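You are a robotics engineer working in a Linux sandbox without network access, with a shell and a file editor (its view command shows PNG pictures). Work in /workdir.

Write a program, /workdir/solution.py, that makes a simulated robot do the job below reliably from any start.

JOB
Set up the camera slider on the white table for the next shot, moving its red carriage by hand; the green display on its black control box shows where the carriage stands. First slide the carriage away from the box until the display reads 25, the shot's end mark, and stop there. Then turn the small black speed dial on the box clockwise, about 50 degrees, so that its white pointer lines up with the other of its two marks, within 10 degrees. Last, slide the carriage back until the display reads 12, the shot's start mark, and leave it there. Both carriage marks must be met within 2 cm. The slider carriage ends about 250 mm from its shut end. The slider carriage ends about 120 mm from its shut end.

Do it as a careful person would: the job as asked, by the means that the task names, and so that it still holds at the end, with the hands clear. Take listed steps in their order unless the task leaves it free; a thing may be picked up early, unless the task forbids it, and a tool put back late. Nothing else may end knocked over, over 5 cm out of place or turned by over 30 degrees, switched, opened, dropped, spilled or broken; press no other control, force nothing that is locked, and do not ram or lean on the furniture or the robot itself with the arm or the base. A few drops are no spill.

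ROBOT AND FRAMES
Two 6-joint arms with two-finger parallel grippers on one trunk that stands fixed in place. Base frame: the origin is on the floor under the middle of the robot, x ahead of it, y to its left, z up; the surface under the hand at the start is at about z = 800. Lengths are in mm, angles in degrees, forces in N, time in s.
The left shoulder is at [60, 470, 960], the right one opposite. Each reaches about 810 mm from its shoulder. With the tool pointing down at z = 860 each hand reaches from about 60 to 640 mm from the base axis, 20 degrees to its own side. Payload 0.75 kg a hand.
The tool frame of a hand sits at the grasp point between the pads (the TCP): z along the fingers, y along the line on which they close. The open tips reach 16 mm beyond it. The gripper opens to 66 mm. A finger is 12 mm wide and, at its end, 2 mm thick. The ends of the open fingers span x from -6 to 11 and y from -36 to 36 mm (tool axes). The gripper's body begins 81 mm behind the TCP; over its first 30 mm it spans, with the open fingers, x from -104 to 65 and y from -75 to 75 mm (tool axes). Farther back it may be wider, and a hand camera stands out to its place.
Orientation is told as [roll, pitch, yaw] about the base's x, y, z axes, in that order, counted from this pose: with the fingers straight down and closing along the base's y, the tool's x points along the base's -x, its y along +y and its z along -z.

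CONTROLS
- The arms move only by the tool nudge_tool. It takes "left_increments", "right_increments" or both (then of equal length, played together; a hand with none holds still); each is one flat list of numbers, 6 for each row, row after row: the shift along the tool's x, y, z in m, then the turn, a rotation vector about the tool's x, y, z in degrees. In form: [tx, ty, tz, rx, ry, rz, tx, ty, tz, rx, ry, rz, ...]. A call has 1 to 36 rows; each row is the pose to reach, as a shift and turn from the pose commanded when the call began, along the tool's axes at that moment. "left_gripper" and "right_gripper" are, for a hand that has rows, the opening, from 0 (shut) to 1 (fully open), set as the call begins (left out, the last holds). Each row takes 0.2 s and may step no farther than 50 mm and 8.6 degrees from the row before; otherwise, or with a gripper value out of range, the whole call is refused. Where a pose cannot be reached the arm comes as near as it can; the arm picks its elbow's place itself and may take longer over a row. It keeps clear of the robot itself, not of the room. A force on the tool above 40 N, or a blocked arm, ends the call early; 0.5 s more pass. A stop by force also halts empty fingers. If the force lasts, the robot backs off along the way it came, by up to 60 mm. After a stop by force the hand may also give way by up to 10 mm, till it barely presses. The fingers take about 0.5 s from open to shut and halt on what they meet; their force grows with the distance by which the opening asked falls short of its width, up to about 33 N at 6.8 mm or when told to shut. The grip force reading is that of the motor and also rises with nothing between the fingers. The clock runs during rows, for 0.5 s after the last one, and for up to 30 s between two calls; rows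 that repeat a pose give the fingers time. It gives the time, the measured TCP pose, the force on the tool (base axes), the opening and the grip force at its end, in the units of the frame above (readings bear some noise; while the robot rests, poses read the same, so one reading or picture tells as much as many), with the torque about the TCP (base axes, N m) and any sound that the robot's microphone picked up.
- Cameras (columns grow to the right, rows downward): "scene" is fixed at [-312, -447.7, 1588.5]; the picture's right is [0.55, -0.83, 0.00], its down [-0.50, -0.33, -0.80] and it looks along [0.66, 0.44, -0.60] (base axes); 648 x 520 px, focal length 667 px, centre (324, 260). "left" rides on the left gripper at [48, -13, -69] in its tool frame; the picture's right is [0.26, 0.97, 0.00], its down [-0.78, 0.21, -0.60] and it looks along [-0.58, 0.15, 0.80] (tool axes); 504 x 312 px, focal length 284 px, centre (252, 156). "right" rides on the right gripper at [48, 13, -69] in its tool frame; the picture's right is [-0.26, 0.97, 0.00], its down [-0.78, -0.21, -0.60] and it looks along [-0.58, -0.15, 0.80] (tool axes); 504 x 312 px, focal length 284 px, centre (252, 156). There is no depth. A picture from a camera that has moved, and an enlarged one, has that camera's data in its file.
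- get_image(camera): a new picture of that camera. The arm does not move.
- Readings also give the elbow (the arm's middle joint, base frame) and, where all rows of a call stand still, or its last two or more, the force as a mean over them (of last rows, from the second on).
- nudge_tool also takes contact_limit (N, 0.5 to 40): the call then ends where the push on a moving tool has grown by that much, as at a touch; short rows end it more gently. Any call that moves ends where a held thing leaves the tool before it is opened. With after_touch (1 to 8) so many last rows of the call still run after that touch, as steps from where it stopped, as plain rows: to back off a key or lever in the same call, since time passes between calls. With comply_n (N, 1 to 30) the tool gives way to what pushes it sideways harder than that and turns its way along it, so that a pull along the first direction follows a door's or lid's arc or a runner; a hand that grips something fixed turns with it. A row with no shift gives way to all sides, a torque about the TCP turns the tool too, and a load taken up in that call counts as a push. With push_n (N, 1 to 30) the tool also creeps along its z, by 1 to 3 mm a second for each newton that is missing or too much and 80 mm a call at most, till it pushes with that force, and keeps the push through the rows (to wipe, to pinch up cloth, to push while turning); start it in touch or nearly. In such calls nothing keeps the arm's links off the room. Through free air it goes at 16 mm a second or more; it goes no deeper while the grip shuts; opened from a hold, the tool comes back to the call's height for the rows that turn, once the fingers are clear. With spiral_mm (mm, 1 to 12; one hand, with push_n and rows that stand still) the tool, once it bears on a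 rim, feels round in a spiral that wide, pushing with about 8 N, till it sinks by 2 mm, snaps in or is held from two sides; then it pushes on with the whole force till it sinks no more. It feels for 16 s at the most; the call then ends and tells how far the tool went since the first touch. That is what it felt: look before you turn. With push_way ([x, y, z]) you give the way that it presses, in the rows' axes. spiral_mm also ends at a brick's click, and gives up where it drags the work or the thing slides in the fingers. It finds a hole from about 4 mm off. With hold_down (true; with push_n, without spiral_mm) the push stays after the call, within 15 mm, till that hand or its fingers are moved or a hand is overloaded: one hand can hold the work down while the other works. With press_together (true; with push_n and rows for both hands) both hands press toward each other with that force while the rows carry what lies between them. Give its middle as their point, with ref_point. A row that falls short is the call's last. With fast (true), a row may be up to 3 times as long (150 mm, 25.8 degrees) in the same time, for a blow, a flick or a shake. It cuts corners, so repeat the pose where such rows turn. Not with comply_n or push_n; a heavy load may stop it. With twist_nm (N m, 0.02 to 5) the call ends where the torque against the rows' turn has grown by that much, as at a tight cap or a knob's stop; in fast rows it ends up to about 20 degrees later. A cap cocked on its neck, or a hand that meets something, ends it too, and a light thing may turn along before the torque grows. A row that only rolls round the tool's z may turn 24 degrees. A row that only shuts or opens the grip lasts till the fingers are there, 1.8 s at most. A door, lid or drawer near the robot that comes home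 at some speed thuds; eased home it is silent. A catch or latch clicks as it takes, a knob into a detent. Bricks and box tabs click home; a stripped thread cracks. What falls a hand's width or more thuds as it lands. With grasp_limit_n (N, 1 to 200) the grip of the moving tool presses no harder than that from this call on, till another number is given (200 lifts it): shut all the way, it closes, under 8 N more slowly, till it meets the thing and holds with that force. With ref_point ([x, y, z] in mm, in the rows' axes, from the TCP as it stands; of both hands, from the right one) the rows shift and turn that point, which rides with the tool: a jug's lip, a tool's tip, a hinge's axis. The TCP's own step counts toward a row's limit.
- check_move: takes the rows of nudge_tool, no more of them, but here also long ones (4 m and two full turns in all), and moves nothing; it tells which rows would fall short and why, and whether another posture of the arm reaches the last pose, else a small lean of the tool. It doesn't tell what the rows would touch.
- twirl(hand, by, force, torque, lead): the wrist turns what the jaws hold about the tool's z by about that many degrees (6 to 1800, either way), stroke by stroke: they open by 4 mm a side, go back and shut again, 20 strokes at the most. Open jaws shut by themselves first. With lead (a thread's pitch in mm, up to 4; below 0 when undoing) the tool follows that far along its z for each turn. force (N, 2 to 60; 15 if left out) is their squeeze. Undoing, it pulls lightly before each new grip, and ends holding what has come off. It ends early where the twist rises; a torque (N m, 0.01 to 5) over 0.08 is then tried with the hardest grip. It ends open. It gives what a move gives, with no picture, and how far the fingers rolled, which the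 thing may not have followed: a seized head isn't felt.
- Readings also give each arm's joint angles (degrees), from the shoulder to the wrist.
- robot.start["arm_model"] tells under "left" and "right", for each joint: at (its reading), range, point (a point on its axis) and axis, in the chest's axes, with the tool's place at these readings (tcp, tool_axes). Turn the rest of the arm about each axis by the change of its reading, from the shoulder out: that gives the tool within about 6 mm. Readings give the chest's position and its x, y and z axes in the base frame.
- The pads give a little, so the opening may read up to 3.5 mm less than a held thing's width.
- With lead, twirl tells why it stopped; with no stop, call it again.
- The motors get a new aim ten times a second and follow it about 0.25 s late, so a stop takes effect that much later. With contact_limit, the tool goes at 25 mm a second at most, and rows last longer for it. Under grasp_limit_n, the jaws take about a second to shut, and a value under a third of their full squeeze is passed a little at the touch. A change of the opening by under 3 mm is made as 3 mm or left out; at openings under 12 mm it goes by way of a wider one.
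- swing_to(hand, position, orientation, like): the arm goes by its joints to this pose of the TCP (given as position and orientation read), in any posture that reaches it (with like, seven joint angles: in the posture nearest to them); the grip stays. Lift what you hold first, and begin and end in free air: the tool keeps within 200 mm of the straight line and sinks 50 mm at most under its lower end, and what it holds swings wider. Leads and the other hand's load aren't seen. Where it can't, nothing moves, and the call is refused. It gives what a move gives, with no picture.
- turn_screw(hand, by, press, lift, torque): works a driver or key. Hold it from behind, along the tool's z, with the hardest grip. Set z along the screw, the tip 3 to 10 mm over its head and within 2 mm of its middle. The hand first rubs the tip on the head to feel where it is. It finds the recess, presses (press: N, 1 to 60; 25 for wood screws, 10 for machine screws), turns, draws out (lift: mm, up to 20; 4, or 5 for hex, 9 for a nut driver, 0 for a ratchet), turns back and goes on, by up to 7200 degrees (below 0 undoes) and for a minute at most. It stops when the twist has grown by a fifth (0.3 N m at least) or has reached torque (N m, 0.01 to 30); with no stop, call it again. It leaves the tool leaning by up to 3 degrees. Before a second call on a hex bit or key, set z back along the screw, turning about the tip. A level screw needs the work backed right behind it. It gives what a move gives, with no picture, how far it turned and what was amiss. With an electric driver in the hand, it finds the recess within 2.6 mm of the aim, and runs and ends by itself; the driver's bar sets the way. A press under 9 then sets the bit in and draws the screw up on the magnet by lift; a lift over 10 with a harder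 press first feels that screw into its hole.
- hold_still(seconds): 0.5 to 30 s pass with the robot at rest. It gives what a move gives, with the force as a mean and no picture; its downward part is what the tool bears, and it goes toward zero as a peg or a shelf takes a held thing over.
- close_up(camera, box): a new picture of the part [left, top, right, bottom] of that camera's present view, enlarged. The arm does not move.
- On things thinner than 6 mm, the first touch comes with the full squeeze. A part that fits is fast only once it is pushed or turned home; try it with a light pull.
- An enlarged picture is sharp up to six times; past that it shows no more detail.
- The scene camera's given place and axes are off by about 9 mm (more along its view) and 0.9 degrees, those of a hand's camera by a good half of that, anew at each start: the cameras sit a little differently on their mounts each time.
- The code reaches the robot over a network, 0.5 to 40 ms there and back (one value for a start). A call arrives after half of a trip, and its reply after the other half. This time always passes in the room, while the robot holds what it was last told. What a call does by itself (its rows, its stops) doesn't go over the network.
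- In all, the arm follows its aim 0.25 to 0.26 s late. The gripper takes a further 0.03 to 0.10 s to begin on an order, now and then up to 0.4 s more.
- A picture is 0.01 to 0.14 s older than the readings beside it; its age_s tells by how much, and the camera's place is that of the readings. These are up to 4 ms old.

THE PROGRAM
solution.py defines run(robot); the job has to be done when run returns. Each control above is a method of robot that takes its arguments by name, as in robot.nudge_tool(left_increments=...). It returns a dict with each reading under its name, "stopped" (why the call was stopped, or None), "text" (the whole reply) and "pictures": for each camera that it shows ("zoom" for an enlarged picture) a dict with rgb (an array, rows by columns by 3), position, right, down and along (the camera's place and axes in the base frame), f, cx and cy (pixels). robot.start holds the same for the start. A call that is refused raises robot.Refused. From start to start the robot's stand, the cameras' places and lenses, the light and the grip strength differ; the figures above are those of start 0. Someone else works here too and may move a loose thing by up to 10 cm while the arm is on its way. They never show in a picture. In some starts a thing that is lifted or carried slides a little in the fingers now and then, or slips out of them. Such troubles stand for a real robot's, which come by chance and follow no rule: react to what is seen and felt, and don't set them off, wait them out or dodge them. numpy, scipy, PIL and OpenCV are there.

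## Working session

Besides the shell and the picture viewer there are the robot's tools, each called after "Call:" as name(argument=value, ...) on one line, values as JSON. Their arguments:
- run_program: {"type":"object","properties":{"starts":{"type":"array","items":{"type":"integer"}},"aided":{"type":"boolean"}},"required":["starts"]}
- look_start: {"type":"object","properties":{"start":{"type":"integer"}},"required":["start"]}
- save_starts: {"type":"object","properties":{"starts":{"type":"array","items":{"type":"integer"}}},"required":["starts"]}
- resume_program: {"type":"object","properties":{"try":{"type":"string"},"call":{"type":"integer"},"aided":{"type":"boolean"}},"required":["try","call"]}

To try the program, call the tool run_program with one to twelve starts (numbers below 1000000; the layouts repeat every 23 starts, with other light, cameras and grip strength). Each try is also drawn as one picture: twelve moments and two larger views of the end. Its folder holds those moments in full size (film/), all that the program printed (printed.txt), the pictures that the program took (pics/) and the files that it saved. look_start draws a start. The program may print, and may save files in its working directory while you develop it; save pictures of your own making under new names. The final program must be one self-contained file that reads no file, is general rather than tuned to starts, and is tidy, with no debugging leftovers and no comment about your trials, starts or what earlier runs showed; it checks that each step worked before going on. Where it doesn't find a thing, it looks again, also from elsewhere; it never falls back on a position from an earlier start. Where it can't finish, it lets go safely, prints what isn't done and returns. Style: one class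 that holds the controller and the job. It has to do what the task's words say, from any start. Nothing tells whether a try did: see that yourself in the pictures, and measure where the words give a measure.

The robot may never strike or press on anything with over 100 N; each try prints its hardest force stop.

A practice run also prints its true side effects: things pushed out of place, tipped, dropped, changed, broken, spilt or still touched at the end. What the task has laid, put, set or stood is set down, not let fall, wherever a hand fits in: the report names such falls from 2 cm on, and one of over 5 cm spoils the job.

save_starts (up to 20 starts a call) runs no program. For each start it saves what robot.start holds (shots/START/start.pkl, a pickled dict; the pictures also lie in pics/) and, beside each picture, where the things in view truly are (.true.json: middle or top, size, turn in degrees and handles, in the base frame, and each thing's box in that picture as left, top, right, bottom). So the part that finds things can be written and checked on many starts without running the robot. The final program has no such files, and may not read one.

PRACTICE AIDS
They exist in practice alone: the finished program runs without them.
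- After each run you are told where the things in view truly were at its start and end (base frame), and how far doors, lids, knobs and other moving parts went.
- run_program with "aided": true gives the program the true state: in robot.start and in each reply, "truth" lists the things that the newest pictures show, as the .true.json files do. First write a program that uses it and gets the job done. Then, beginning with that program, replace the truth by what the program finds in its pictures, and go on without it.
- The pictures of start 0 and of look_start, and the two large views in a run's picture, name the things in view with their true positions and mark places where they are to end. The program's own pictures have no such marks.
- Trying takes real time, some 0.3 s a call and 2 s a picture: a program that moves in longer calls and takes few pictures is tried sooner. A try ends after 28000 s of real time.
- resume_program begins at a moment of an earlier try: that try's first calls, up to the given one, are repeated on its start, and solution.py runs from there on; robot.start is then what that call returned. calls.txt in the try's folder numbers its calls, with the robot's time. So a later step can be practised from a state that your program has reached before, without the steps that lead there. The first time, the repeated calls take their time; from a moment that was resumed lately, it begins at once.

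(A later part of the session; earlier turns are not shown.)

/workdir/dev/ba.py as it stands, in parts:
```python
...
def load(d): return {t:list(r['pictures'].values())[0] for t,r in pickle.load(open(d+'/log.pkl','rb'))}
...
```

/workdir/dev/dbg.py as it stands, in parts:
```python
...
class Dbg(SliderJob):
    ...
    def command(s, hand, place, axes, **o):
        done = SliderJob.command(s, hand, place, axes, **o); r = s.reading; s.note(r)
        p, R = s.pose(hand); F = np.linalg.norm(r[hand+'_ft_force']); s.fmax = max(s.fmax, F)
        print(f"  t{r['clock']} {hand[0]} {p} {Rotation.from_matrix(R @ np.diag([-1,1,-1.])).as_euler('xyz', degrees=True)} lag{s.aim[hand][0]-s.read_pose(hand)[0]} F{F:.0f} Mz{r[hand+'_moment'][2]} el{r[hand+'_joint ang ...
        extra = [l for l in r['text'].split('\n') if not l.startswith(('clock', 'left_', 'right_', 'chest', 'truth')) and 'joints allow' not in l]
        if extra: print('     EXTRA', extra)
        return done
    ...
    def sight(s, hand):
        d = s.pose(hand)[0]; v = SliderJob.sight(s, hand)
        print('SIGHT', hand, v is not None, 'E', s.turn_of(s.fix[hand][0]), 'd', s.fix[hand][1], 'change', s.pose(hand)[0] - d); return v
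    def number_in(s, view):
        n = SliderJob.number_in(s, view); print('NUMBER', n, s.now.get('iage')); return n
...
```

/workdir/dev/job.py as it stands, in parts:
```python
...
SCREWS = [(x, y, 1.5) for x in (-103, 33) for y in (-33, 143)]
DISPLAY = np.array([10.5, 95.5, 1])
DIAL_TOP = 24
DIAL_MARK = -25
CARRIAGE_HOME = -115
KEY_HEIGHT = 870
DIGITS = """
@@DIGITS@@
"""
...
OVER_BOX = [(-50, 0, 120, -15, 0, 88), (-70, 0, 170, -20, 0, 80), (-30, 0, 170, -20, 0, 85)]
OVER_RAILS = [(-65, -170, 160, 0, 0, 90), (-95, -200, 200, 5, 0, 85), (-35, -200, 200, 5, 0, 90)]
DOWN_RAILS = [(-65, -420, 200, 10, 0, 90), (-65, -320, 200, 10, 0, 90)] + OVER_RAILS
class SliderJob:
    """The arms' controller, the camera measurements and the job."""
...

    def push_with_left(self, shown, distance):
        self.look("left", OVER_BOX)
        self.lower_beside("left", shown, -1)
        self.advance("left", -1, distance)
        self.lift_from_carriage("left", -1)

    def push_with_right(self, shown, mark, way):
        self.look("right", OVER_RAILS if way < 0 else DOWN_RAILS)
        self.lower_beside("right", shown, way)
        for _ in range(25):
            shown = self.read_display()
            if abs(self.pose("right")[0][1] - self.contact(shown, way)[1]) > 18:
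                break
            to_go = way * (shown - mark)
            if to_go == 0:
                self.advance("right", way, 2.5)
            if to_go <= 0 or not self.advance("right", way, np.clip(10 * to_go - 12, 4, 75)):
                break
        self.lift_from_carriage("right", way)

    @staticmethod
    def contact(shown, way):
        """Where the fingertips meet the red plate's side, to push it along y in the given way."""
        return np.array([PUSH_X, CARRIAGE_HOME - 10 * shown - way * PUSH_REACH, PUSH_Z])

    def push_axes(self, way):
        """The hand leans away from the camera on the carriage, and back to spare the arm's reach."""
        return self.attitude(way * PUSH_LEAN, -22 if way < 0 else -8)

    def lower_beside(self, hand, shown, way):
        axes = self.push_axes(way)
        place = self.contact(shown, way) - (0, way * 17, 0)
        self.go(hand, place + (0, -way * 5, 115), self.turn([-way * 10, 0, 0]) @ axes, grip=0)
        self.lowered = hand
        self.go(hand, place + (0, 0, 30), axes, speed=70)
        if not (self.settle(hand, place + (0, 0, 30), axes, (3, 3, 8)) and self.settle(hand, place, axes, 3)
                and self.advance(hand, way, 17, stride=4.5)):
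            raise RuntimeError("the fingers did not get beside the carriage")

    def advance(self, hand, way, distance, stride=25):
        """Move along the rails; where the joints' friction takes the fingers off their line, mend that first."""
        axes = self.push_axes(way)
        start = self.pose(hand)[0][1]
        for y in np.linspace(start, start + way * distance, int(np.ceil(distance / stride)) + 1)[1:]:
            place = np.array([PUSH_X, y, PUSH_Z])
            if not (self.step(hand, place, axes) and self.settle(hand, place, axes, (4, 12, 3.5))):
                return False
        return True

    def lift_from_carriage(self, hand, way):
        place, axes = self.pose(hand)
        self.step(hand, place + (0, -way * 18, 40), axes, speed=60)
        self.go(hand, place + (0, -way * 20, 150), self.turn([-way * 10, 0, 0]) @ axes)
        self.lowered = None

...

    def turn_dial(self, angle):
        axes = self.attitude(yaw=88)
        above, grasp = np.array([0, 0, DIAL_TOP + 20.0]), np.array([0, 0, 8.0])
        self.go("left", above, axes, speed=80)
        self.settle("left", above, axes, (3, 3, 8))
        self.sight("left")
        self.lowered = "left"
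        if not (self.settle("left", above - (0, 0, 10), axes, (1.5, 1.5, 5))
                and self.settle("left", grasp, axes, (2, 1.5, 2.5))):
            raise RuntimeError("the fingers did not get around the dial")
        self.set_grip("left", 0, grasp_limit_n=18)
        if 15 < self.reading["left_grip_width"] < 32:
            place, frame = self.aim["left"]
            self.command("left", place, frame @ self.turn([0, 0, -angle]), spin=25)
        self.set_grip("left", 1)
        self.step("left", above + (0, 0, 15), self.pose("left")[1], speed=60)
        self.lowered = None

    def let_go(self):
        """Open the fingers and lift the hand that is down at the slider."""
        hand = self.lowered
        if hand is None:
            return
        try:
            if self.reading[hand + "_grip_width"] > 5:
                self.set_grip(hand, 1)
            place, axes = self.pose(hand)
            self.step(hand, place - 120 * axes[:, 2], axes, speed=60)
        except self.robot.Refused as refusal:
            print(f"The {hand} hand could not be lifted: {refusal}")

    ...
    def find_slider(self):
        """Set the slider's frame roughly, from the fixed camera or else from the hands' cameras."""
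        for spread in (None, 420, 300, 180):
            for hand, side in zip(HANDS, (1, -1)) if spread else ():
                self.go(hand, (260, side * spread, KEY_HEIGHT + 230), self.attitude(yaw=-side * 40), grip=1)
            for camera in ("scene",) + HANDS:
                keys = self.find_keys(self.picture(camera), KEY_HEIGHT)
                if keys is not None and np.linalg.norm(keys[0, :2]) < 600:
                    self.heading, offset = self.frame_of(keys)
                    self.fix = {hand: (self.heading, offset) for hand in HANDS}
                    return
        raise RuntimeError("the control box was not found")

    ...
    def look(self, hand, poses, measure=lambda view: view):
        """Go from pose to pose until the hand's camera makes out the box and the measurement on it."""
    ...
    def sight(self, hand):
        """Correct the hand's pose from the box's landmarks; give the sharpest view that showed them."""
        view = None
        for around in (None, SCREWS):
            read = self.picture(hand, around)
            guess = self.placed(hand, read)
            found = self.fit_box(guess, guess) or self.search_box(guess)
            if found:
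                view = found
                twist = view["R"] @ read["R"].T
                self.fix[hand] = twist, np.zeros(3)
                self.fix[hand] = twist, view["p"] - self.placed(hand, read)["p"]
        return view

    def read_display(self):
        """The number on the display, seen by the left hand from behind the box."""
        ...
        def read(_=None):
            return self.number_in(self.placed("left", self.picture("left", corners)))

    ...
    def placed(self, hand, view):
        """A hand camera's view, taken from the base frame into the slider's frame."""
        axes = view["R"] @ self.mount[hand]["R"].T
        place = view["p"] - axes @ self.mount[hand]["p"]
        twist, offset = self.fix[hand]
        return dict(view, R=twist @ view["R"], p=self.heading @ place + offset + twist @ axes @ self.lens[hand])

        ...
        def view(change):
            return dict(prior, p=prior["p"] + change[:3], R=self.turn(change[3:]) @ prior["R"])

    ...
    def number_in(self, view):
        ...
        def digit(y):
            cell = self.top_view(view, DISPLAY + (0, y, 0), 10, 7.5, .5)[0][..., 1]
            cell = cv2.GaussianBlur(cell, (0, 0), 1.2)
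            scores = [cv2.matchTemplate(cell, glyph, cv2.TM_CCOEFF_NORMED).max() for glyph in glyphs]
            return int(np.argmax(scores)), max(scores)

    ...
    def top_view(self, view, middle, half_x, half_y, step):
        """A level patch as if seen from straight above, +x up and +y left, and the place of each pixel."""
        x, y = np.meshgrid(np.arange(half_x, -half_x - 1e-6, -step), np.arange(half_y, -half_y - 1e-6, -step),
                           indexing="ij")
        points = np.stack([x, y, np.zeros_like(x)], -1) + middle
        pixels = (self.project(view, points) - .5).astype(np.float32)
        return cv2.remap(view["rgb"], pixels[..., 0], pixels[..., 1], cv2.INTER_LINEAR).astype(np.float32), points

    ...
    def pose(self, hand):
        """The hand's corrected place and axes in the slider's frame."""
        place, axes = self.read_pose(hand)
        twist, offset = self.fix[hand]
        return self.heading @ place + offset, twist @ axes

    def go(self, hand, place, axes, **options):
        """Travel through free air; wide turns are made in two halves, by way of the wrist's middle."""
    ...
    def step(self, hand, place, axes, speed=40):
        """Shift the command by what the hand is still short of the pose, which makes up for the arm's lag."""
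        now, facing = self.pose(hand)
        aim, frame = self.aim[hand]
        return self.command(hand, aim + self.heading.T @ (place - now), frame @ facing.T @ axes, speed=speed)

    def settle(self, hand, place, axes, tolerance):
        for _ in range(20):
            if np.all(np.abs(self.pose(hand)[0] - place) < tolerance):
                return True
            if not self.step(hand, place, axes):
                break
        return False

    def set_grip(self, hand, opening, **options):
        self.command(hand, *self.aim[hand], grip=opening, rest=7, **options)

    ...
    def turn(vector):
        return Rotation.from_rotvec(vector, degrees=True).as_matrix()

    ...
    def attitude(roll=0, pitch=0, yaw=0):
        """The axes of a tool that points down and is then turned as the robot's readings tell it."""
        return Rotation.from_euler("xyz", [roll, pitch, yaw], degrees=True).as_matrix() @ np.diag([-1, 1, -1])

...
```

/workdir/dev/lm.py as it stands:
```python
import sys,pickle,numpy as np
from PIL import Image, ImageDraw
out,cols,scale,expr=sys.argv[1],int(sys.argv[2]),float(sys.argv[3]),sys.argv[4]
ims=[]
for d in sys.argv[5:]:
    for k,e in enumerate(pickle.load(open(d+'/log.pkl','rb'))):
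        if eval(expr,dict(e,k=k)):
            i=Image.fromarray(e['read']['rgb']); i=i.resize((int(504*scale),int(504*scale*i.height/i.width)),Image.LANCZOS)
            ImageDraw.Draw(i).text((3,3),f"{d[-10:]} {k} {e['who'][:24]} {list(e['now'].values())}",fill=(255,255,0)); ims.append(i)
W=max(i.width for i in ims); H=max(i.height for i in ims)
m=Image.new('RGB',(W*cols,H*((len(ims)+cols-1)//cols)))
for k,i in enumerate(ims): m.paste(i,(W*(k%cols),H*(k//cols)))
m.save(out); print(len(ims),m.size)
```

```bash
cd /workdir; grep -v "step<advance<advance<push_with" runs/010_start0/printed.txt | cut -c1-170 | head -90; python dev/lm.py a.png 5 0.75 "'dial' in who or 'pointer' in who" runs/010_start0
```

```text
  t1.8 r [  29.3 -299.5  195.7] [  0.2 -10.3   0.1] lag[ 0.7 -0.6 -5.7] F8 Mz-0.07 el96 w66.0 g0.0 [40.0, 0.0] visit<calibrate<calibrate 
CAL right [ 4.   6.9 -2.4]
  t5.6 l [-30.   61.6 185.9] [  7.4 -13.4 -25.9] lag[-0.  -1.6  4.1] F25 Mz-0.12 el62 w66.0 g0.0 [40.0, 0.0] visit<calibrate<calibrate 
CAL left [ 7.8 -0.6 -3.2]
  t8.6 l [-32.  226.5 162.8] [ -0.2   0.9 -99.9] lag[-2.9  3.5  7.2] F17 Mz0.02 el94 w66.0 g0.1 [40.0, 0.0] visit<look<read_display<slide_to 
     fit_box none 3 sight<sight<look<read_display<
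SIGHT left True E [-2.4  0.3 -3.4] d [-357.8   -1.3 -859.1] change [-13.7  -2.1   0.9]
  t11.9 r [ -64.5 -173.2  160.1] [-0.2  0.4 89.5] lag[-0.4  3.2 -0.1] F17 Mz-0.02 el92 w66.0 g0.0 [40.0, 0.0] visit<look<push_with_right<slide_to 
     fit_box none 6 sight<sight<look<push_with_rig
SIGHT right True E [-0.3 -1.9  3. ] d [-352.1    9.1 -861.2] change [-8.1  8.4 -1.2]
  t15.6 r [-45.4 -82.1 102.8] [ -4.6 -21.5  -3.8] lag[-0.6  2.6  0.2] F19 Mz0.14 el84 w0.0 g23.1 [40.0, 0.0] lower_beside<push_with_right<slide_to 
  t17.7 r [-43.8 -83.8  22.1] [-14.6 -22.5  -0.3] lag[-2.2 -0.7 -4.1] F7 Mz-0.15 el85 w0.0 g23.3 [40.0, 0.0] lower_beside<push_with_right<slide_to 
  t19.4 r [-46.1 -84.6 -11.9] [-15.1 -21.8   0.1] lag[-2.1 -0.6 -4.2] F8 Mz-0.12 el87 w0.0 g23.8 [40.0, 0.0] step<settle<lower_beside<push_with_right 
  t20.3 r [-46.9 -89.1 -16.9] [-15.6 -21.9   0.3] lag[-1.2 -0.3  0.7] F6 Mz-0.1 el88 w0.0 g23.1 [40.0, 0.0] step<advance<advance<lower_beside<push_w 
  t21.3 r [-46.3 -89.5 -16.8] [-15.7 -22.1   0.3] lag[-0.9  0.3  5.4] F12 Mz-0.08 el88 w0.0 g23.0 [40.0, 0.0] step<settle<advance<advance<lower_beside 
  t22.2 r [-46.7 -91.  -18.1] [-15.8 -21.5   0.3] lag[-0.2  2.4 11.5] F13 Mz-0.03 el89 w0.0 g23.5 [40.0, 0.0] step<settle<advance<advance<lower_beside 
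  t23.1 r [-45.4 -89.5 -13.2] [-15.1 -22.   -0. ] lag[-0.8  3.1 12.7] F19 Mz-0.19 el89 w0.0 g22.8 [40.0, 0.0] step<settle<advance<advance<lower_beside 
  t24.1 r [-46.5 -92.1 -11.7] [-15. -22.  -0.] lag[-0.3  2.  12.4] F19 Mz-0.17 el90 w0.0 g23.8 [40.0, 0.0] step<advance<advance<lower_beside<push_w 
  t25.0 r [-46.7 -96.7 -11.5] [-15.  -22.    0.2] lag[ 0.4  1.4 11.9] F19 Mz-0.14 el91 w0.0 g23.0 [40.0, 0.0] step<advance<advance<lower_beside<push_w 
  t25.9 r [ -46.3 -101.6  -12.1] [-14.8 -22.3  -0.3] lag[ 0.7  1.4 12. ] F20 Mz-0.19 el92 w0.0 g22.7 [40.0, 0.0] step<advance<advance<lower_beside<push_w 
  t53.7 r [ -50.2 -301.5   20.6] [-16.5 -21.1  -0.2] lag[1.9 4.7 7. ] F11 Mz0.18 el130 w0.0 g23.6 [251.7, 0.0] step<lift_from_carriage<push_with_right< 
  t55.2 r [ -46.1 -290.9  130.9] [ -5.4 -21.2  -3.6] lag[0.7 1.3 7.5] F10 Mz0.13 el119 w0.0 g22.1 [251.7, 0.0] lift_from_carriage<push_with_right<slide 
  t58.6 l [-49.  116.5 143.1] [-1.8 -0.1 -8.1] lag[-0.4 -2.6  2.4] F21 Mz-0.05 el78 w66.0 g0.2 [251.7, 0.0] visit<look<read_pointer<set_dial 
  t61.9 l [-49.5   3.4 115.8] [-0.8 14.1 87.8] lag[-0.5 -3.4  4.2] F15 Mz-0.06 el67 w66.0 g0.0 [251.7, 0.0] visit<look<read_pointer<set_dial 
SIGHT left True E [-1.5  0.9 -3.5] d [-357.6    5.1 -856.7] change [0.2 6.5 2.4]
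POINTER 25.145877560264676 0.0
  t64.0 l [-1.   1.8 40.3] [ 0.  -0.6 87.9] lag[ 1.  -1.8  3.7] F32 Mz0.06 el43 w66.0 g0.1 [251.7, 0.0] turn_dial<set_dial 
SIGHT left True E [-1.6  2.  -3.5] d [-357.7    4.3 -857.9] change [-0.1 -0.9 -1.2]
  t65.0 l [ 3.1 -0.2 33.1] [-0.1 -0.2 88.2] lag[-2.1 -1.5  4.6] F15 Mz-0.01 el44 w66.0 g0.1 [251.7, 0.0] step<settle<turn_dial<set_dial 
  t66.0 l [-1.1  0.4 27.2] [ 0.2 -0.6 87.8] lag[-1.  -1.9 11.4] F22 Mz0.06 el46 w66.0 g0.0 [251.7, 0.0] step<settle<turn_dial<set_dial 
  t66.9 l [-0.9  0.1 26.4] [ 0.2 -0.5 87.8] lag[-0.1 -2.  18.9] F29 Mz0.01 el46 w66.0 g0.0 [251.7, 0.0] step<settle<turn_dial<set_dial 
  t67.8 l [-1.9  1.2 26.8] [ 0.4 -0.8 88. ] lag[ 1.8 -3.2 26.1] F12 Mz-0.04 el46 w66.0 g0.1 [251.7, 0.0] step<settle<turn_dial<set_dial 
  t68.8 l [-0.5 -0.2 31.6] [ 0.2 -0.4 88.1] lag[ 2.4 -3.  28.5] F10 Mz0.04 el45 w66.0 g0.1 [251.7, 0.0] step<settle<turn_dial<set_dial 
  t70.1 l [ 2.  -1.2 15.2] [-0.2  0.7 88.2] lag[ 0.4 -1.9 21.3] F31 Mz0.07 el49 w66.0 g0.2 [251.7, 0.0] step<settle<turn_dial<set_dial 
  t71.0 l [ 1.   0.3 11.1] [-0.2  0.5 88. ] lag[-0.6 -2.1 18.2] F12 Mz0.05 el50 w66.0 g0.0 [251.7, 0.0] step<settle<turn_dial<set_dial 
  t71.9 l [ 0.8  0.5 10.9] [-0.1  0.5 87.9] lag[-1.4 -2.6 15.3] F14 Mz-0.04 el50 w66.0 g0.0 [251.7, 0.0] step<settle<turn_dial<set_dial 
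  t72.9 l [-0.8  1.1 11. ] [-0.3 -0.1 87.9] lag[-0.7 -3.7 12.3] F19 Mz0.0 el50 w66.0 g0.1 [251.7, 0.0] step<settle<turn_dial<set_dial 
  t73.8 l [-0.3 -1.8 14.9] [-0.4  0.6 88.1] lag[-0.4 -1.9  5.4] F28 Mz-0.09 el49 w66.0 g0.1 [251.7, 0.0] step<settle<turn_dial<set_dial 
  t74.7 l [ 0.2 -1.6 12.9] [-0.2  0.5 88.2] lag[-0.5 -0.3  0.5] F6 Mz0.03 el49 w66.0 g0.0 [251.7, 0.0] step<settle<turn_dial<set_dial 
  t75.7 l [ 0.8 -0.8  8.8] [-0.   0.2 88.2] lag[-1.3  0.5 -0.3] F4 Mz0.04 el49 w66.0 g0.1 [251.7, 0.0] step<settle<turn_dial<set_dial 
  t79.6 l [ 0.5 -0.3  8.1] [ 0.   0.1 87.9] lag[-1.   0.1  0.4] F6 Mz0.06 el49 w21.8 g16.7 [251.7, 0.0] set_grip<turn_dial<set_dial 
  t80.9 l [ 0.  -0.3  8. ] [-0.   0.2 78.4] lag[-0.6  0.1  0.5] F20 Mz0.13 el49 w21.8 g16.2 [251.7, 9.6] turn_dial<set_dial 
  t82.3 l [-0.5 -0.3  8.1] [-0.   0.3 68.3] lag[-0.   0.   0.4] F13 Mz0.09 el49 w21.8 g16.6 [251.7, 19.6] turn_dial<set_dial 
  t83.7 l [-0.9 -0.1  8. ] [-0.1  0.2 58.1] lag[ 0.4 -0.2  0.4] F16 Mz0.05 el49 w21.8 g16.5 [251.7, 29.8] turn_dial<set_dial 
  t85.0 l [-1.3  0.2  7.9] [ 0.2  0.1 47.8] lag[ 0.7 -0.5  0.5] F6 Mz0.07 el48 w21.8 g16.3 [251.7, 40.1] turn_dial<set_dial 
  t86.2 l [-1.3  0.2  7.9] [ 0.2  0.1 42.9] lag[ 0.8 -0.5  0.5] F11 Mz0.06 el48 w21.8 g16.5 [251.7, 45.0] turn_dial<set_dial 
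  t87.3 l [-1.4  0.4  7.9] [ 0.3  0.1 37.9] lag[ 0.9 -0.7  0.5] F31 Mz0.12 el48 w21.8 g16.8 [251.7, 50.0] turn_dial<set_dial 
     EXTRA ['heard: click']
  t88.3 l [-1.7  0.3  7.8] [ 0.2  0.3 35.5] lag[ 1.2 -0.5  0.6] F14 Mz0.26 el48 w21.8 g16.2 [251.7, 50.0] turn_dial<set_dial 
  t89.3 l [-2.3  0.2  7.7] [ 0.2  0.2 32.8] lag[ 1.8 -0.5  0.7] F15 Mz0.24 el48 w21.8 g16.1 [251.7, 50.0] turn_dial<set_dial 
  t91.8 l [0.1 0.7 5.9] [ 0.2 -0.2 31.8] lag[-0.7 -1.   2.5] F21 Mz0.01 el48 w65.7 g0.1 [251.7, 50.0] set_grip<turn_dial<set_dial 
  t93.5 l [-0.9  1.7 50.2] [ 1.2 -0.2 32.1] lag[ 0.2 -2.7 11.3] F27 Mz0.02 el39 w65.7 g0.0 [251.7, 50.0] step<turn_dial<set_dial 
  t95.9 l [-47.    0.1  99.5] [-0.2 12.6 87.7] lag[-3.  -0.1 20.5] F26 Mz-0.05 el67 w65.7 g0.1 [251.7, 50.0] visit<look<read_pointer<set_dial 
SIGHT left True E [-1.4  1.1 -3.4] d [-357.1    4.5 -857. ] change [0.6 0.3 0.9]
POINTER -25.404246256891916 50.0
  t99.4 l [-41.1 112.1 130.9] [ 0.2  1.6 -5.9] lag[-1.1  3.  14.6] F20 Mz0.02 el75 w65.7 g0.1 [251.7, 50.0] visit<look<read_display<slide_to 
  t102.7 l [-33.1 226.5 161.1] [ -0.7   1.4 -99.9] lag[-1.9  3.5  8.9] F18 Mz0.07 el92 w65.7 g0.0 [251.7, 50.0] visit<look<read_display<slide_to 
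SIGHT left True E [-2.2  0.7 -3.4] d [-356.8   -1.3 -858.7] change [ 0.3 -5.8 -1.7]
  t106.2 r [ -66.8 -420.9  197.9] [  0.  -10.2  89.8] lag[1.8 0.9 2.1] F13 Mz-0.12 el112 w65.8 g0.0 [251.7, 50.0] visit<look<push_with_right<slide_to 
     fit_box none 52 sight<sight<look<push_with_rig
SIGHT right True E [-1.5 -1.4  2.6] d [-354.7    4.6 -861.7] change [-2.6 -4.5 -0.5]
  t109.5 r [ -44.7 -441.7  106.4] [ 5.2 -8.6  1.5] lag[-1.3  1.2 -3.4] F7 Mz0.0 el129 w0.0 g24.5 [251.7, 50.0] lower_beside<push_with_right<slide_to 
  t111.6 r [ -43.1 -435.1   21.3] [15.3 -8.6 -0. ] lag[-2.9 -0.4 -3.3] F9 Mz0.17 el140 w0.0 g24.1 [251.7, 50.0] lower_beside<push_with_right<slide_to 
  t113.3 r [ -46.1 -436.5  -12.1] [14.8 -8.1  0.1] lag[-2.8  0.7 -3.2] F8 Mz0.17 el144 w0.0 g24.6 [251.7, 50.0] step<settle<lower_beside<push_with_right 
  t114.2 r [ -46.8 -432.3  -13.4] [15.1 -7.6  0.3] lag[-2.   0.6 -1.8] F7 Mz0.23 el144 w0.0 g24.8 [251.7, 50.0] step<advance<advance<lower_beside<push_w 
  t115.2 r [ -45.7 -427.4  -13.6] [15.2 -7.7 -0.3] lag[-2.3 -0.  -0.2] F10 Mz0.09 el144 w0.0 g24.3 [251.7, 50.0] step<advance<advance<lower_beside<push_w 
  t116.1 r [ -47.  -423.1  -14.3] [14.9 -7.4  0.2] lag[-1.2 -0.7  2.1] F12 Mz0.08 el144 w0.0 g24.7 [251.7, 50.0] step<advance<advance<lower_beside<push_w 
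  t117.0 r [ -46.7 -420.5  -12.5] [14.9 -7.9 -0.1] lag[-0.5  0.3  2.6] F12 Mz0.23 el144 w0.0 g24.3 [251.7, 50.0] step<advance<advance<lower_beside<push_w 
  t130.2 r [ -46.  -298.6   23.8] [15.1 -7.1  0.2] lag[3.7 2.5 7.5] F10 Mz-0.09 el136 w0.0 g24.6 [119.4, 50.0] step<lift_from_carriage<push_with_right< 
  t131.8 r [ -46.  -307.3  129.4] [ 4.5 -6.9  1.5] lag[0.2 1.8 8.6] F9 Mz0.02 el118 w0.0 g24.8 [119.4, 50.0] lift_from_carriage<push_with_right<slide 
Done: the dial is at its other mark and the display reads 12.
FMAX 31.9
17 (1890, 936)
```

View /workdir/a.png

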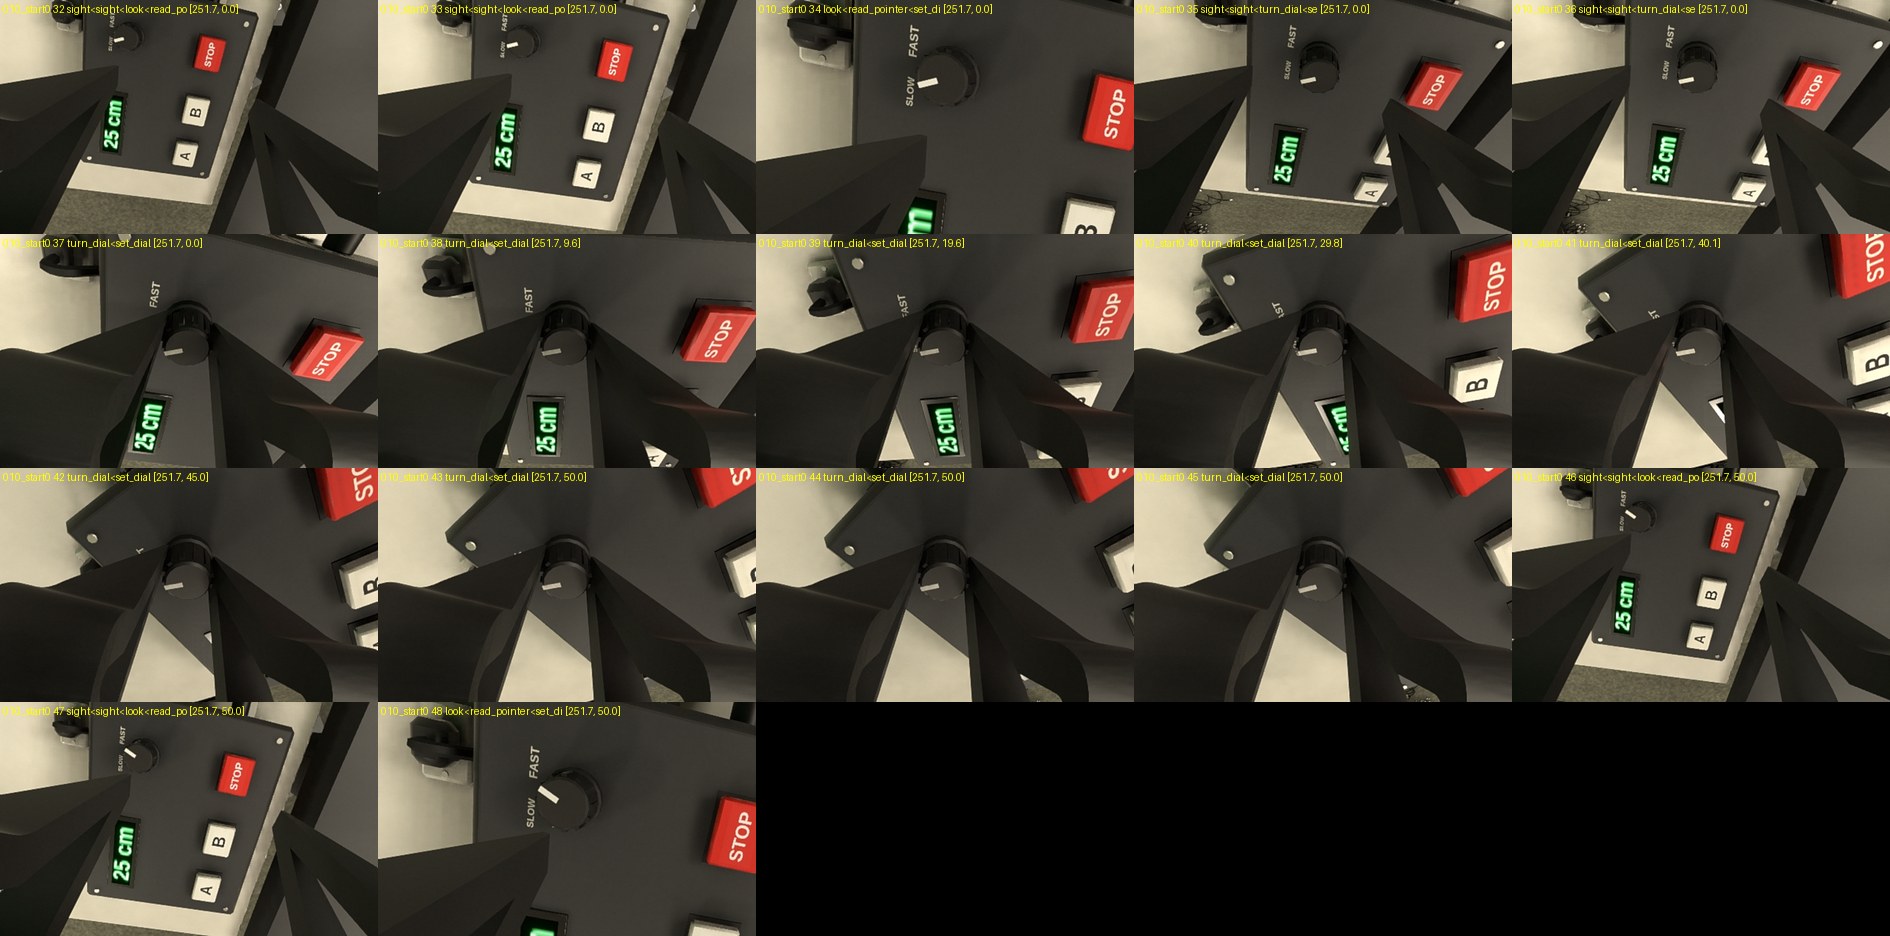

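```bash
cd /workdir; cat > dev/font.py <<'E'
import sys,pickle,glob; sys.path.insert(0,'dev')
from job import *
J=SliderJob.__new__(SliderJob)
S={k:[] for k in range(10)}
for d in sys.argv[1:]:
  for e in pickle.load(open(d+'/log.pkl','rb')):
    if e['who'].startswith('read<') and abs(e['now']['iage']%10-5)>.3:
        n=int(np.floor(e['now']['iage']/10+.5))
        img,X=J.top_view(e['guess'],DISPLAY,10,34,.25); P=X[img[...,1]>150]
        c=(np.percentile(P,.5,0)+np.percentile(P,99.5,0))/2; right=np.percentile(P,.3,0)[1]
        c[1]=right+(23.3 if n<10 else 28.4)
        print(n,(c-DISPLAY).round(1))
        for k,y in (((n,17.5),) if n<10 else ((n//10,23.3),(n%10,11.9))):
            g=J.top_view(e['guess'],c+(0,y,0),8.125,5.875,.25)[0][...,1]
            S[k].append(g.reshape(11,6,8,6).mean((1,3)))
G=[np.mean(S[k],0) for k in range(10)]; print([len(S[k]) for k in S])
rows=['|'+' '.join(''.join(' .+#'[int(np.clip(round((v-35)/200*3),0,3))] for v in g[r]) for g in G)+'|' for r in range(11)]
print('\n'.join(rows)); open('dev/font.txt','w').write('\n'.join(rows))
E
python dev/font.py runs/010_start0 | tail -52
```

```text
4 [-0.1 -1.5  0. ]
4 [-0.6 -1.2  0. ]
5 [-0.5 -1.7  0. ]
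6 [-0.8 -1.2  0. ]
7 [-0.4 -1.7  0. ]
8 [-0.5 -1.2  0. ]
10 [-0.2 -2.1  0. ]
11 [-0.2 -2.3  0. ]
12 [-0.2 -2.1  0. ]
13 [-0.2 -2.1  0. ]
14 [-0.2 -2.3  0. ]
15 [-0.1 -2.3  0. ]
16 [-0.2 -2.1  0. ]
17 [-0.1 -2.3  0. ]
18 [-0.4 -2.3  0. ]
19 [-0.5 -2.3  0. ]
20 [-0.2 -2.3  0. ]
21 [-0.5 -2.3  0. ]
22 [-0.5 -2.3  0. ]
23 [-0.5 -2.3  0. ]
24 [-0.5 -2.3  0. ]
25 [-0.5 -2.3  0. ]
25 [-0.1 -2.3  0. ]
25 [-0.1 -2.1  0. ]
25 [-0.1 -2.1  0. ]
18 [-0.2 -2.3  0. ]
13 [ 0.  -2.1  0. ]
13 [ 0.  -2.3  0. ]
13 [ 0.  -2.1  0. ]
12 [ 0.  -2.3  0. ]
12 [ 0.  -2.3  0. ]
[2, 18, 13, 5, 4, 6, 2, 2, 3, 1]
| .+++.    ..+.     .+++.    .+++.      .++.  .+++++.   .++++   ++++++.   .+++.    ++++.  |
|.#####.  .####  . +#####.. +#####.    .###.  ######+. .#####+. #######. +#####+. ######. |
|###+##+. #####  + ##++##++ ##+.###.  .+###.  ###...   +##++#+. ...+###. ###.###. ###.##+.|
|##+.###. .+###  . ....##++ .. .###.  +####.  ###..    ###..       +##.  ###.###. ##+.###.|
|##+.###.  .###  .    +##+.  .+###.  .##+##.  ######.  ######.    .##+   +#####+. ##+.###.|
|##+.###.  .###  .   +###..  .####.  +#+.##.  #######. #######.   +##.   .#####+  #######.|
|##+.###.  .###  .  +##+      ..###. ##++##+. ....###. ###.+##+  .##+    ###.###. .######.|
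|##+.###.  .###  . +##+.  . ++..###. #######+ ....+##. ###.+##+  +##.    ##+.+##+ ....###.|
|###+##+  .+###..+ ###+++.+ ###+###. ..++##+. ###+###. +##+###. .###.    ###+###. ###+##+ |
|+#####.  #######+ #######+ ######.     .##.  ######.  .#####+  .###.    +#####+. +####+  |
| ..+.    .++++..  .++++..   ..+..       ..    .++..     .+..    .+.      ..+..    ....   |
```

```bash
cd /workdir; sed -i 's/right+(23.3 if n<10 else 28.4)/right+(23.9 if n<10 else 29.3)/; s/(n%10,11.9)/(n%10,11.7)/; s/print(n,(c-DISPLAY).round(1))/C.append(c-DISPLAY)/; s/^S=/C=[];S=/' dev/font.py; echo 'print(np.mean(C,0),np.std(C,0))' >> dev/font.py; sed -i 's/round((v-35)\/200\*3)/round((v-70)\/175*3)/' dev/font.py; python dev/font.py runs/010_start0; fc-list | grep -i -E "liberation|arial" | head -3
```

```text
[2, 18, 13, 5, 4, 6, 2, 2, 3, 1]
|  .++.     ...      .++.     .++.       .+.   ......    .+++   ..++++.    .++.    .+++.  |
| +####+   +###.   .#####+  .#####+     +##+  +######.  +#####. #######+ .######. .#####+ |
|+##++##. +####.   +##++##. +##.+##.   .###+  +##.     .##+.#+.  ...+##. +##++##+ ###.+##.|
|###..##+  .+##.    .  .##.     .##.   ##+#+  ###.     +##+         ##+  +##..##+ ##+ .##+|
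|##+ .##+   .##.      .+##.   .+##+   +#++#+  +#####+  +#####+     +##   .+####+. ###.+##+|
|##+ .##+   .##.      +##.    +###.  .##.+#+  +##+###+ +######+   .##+    +####+  +######+|
|##+ .##+   .##.    .###.      .+##. +#+.+#+.     .##+ +##..###   +##    +##..##+  +#####+|
|+##..##+   .##.   .###.    .+. .##+ ########  .  .##+ +##..###  .##+    ###..###     +##.|
|+##++##.  .+##+.. +##++... ###++##+ ....+#+. ###.+##+ .##++##+  +##+    +##++##+ ###+##+ |
|.+####.  +######+ #######+ +#####+      +#+  +#####+   .####+.  +##.    +#####+. +#####. |
|  ...     ......  .......    ...         .     ....      ...     ..       ....     ...   |
[-0.28489919 -1.26129032  0.        ] [0.20245794 0.26448662 0.        ]bash: fc-list: command not found
```

```bash
cd /workdir; python - <<'E'
s=open('dev/job.py').read()
s=s.replace('@@DIGITS@@',open('dev/font.txt').read())
s=s.replace('DISPLAY = np.array([10.5, 95.5, 1])','DISPLAY = np.array([10.2, 94.8, 1])')
s=s.replace('DISPLAY + (0, y, 0), 10, 7.5, .5)','DISPLAY + (0, y, 0), 10.5, 8.25, .5)')
a=s.index('    def push_with_left'); b=s.index('    @staticmethod\n    def contact')
s=s[:a]+'''    def push_with_left(self, shown, distance):
        self.look("left", OVER_BOX)
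        if self.lower_beside("left", shown, -1):
            self.advance("left", -1, distance)
        self.lift_from_carriage("left", -1)

    def push_with_right(self, shown, mark, way):
        """Push while the left camera watches the display; leave off if the carriage does not keep pace."""
        self.look("right", OVER_RAILS if way < 0 else DOWN_RAILS)
        if self.read_display() != shown:
            return
        pushing = self.lower_beside("right", shown, way)
        for _ in range(25):
            shown = self.read_display()
            to_go = way * (shown - mark)
            if not pushing or to_go < 0 or abs(self.pose("right")[0][1] - self.contact(shown, way)[1]) > 18:
                break
            if to_go == 0:
                self.advance("right", way, 2.5)
                break
            pushing = self.advance("right", way, np.clip(10 * to_go - 12, 4, 75))
        self.lift_from_carriage("right", way)

'''+s[b:]
a=s.index('    def lower_beside'); b=s.index('    def advance')
s=s[:a]+'''    def lower_beside(self, hand, shown, way):
        """Bring the shut fingers down next to the red plate and up to it; False if they did not get there."""
        axes = self.push_axes(way)
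        place = self.contact(shown, way) - (0, way * 17, 0)
        self.go(hand, place + (0, -way * 5, 115), self.turn([-way * 10, 0, 0]) @ axes, grip=0)
        self.lowered = hand
        return (self.descend(hand, place, axes, (50, 20, 0)) and self.settle(hand, place, axes, (4, 4, 3))
                and self.advance(hand, way, 17, stride=3.5))

'''+s[b:]
a=s.index('    def turn_dial'); b=s.index('    def let_go')
s=s[:a]+'''    def turn_dial(self, angle):
        """Take the dial from above and turn it; a degree more seats it in its detent."""
        axes = self.attitude(yaw=88)
        grasp = np.array([0, 0, 10.0])
        self.go("left", grasp + (0, 0, 45), axes, speed=80)
        self.sight("left")
        self.lowered = "left"
        if self.descend("left", grasp, axes, (30, 15, 6, 0)) and self.settle("left", grasp, axes, (2.5, 2, 4)):
            self.set_grip("left", 0, grasp_limit_n=18)
            if abs(self.reading["left_grip_width"] - DIAL_WIDTH) < 6:
                place, frame = self.aim["left"]
                self.command("left", place, frame @ self.turn([0, 0, -angle - np.sign(angle)]), spin=25)
            self.set_grip("left", 1)
        self.step("left", grasp + (0, 0, 50), self.pose("left")[1], speed=60)
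        self.lowered = None

'''+s[b:]
s=s.replace('DIAL_TOP = 24\n','DIAL_TOP, DIAL_WIDTH = 24, 22\n')
s=s.replace('''    def settle(self, hand''','''    def descend(self, hand, place, axes, heights):
        """Come down in stages, each of which takes out the error that the last one left."""
        return all(self.step(hand, place + (0, 0, height), axes) for height in heights)

    def settle(self, hand''')
s=s.replace('''view["p"] - self.placed(hand, read)["p"]
''','''view["p"] - self.placed(hand, read)["p"]
                if np.linalg.norm(view["p"]) < 230:
                    break
''')
s=s.replace('(260, side * spread, KEY_HEIGHT + 230), self.attitude(yaw=-side * 40)','(300, side * spread, KEY_HEIGHT + 230), self.attitude(yaw=-side * 85)')
open('dev/job.py','w').write(s)
E
cat dev/job.py dev/dbg.py > solution.py; python -c "import ast;ast.parse(open('solution.py').read())"
cat > dev/t8.py <<'E'
import sys,pickle,glob; sys.path.insert(0,'dev')
from job import *
import job
J=SliderJob.__new__(SliderJob)
font = np.array([[" .+#".index(mark) for mark in row.strip("|")] for row in DIGITS.strip().splitlines()])
glyphs = [cv2.resize(font[:, 9 * k:9 * k + 8].astype(np.float32), None, fx=3, fy=3) for k in range(10)]
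def sc(view,y):
    cell = J.top_view(view, DISPLAY + (0, y, 0), 10.5, 8.25, .5)[0][..., 1]; cell = cv2.GaussianBlur(cell, (0, 0), 1.2)
    return np.array([cv2.matchTemplate(cell, g, cv2.TM_CCOEFF_NORMED).max() for g in glyphs])
for d in sys.argv[1:]:
  W=[]
  for e in pickle.load(open(d+'/log.pkl','rb')):
    if e['who'].startswith('read<'):
        n=J.number_in(e['guess']); t=e['now'].get('iage')
        if n is None or (t is not None and abs(n*10-t)>5.3): print('BAD',d,n,t); continue
        a,b,c=sc(e['guess'],17.5),sc(e['guess'],23.3),sc(e['guess'],11.7)
        use=[a] if n<10 else [b,c]
        W.append((min(u.max() for u in use),min(u.max()-np.sort(u)[-2] for u in use),min(b.max(),c.max()) if n<10 else a.max(),n))
  W=np.array(W); print(d,len(W),'min score %.3f (%d) min margin %.3f (%d) other hyp %.3f'%(W[:,0].min(),W[W[:,0].argmin(),3],W[:,1].min(),W[W[:,1].argmin(),3],W[:,2].max()))
E
python dev/t8.py runs/010_start0
```

```text
runs/010_start0 33 min score 0.918 (24) min margin 0.153 (8) other hyp 0.523
```

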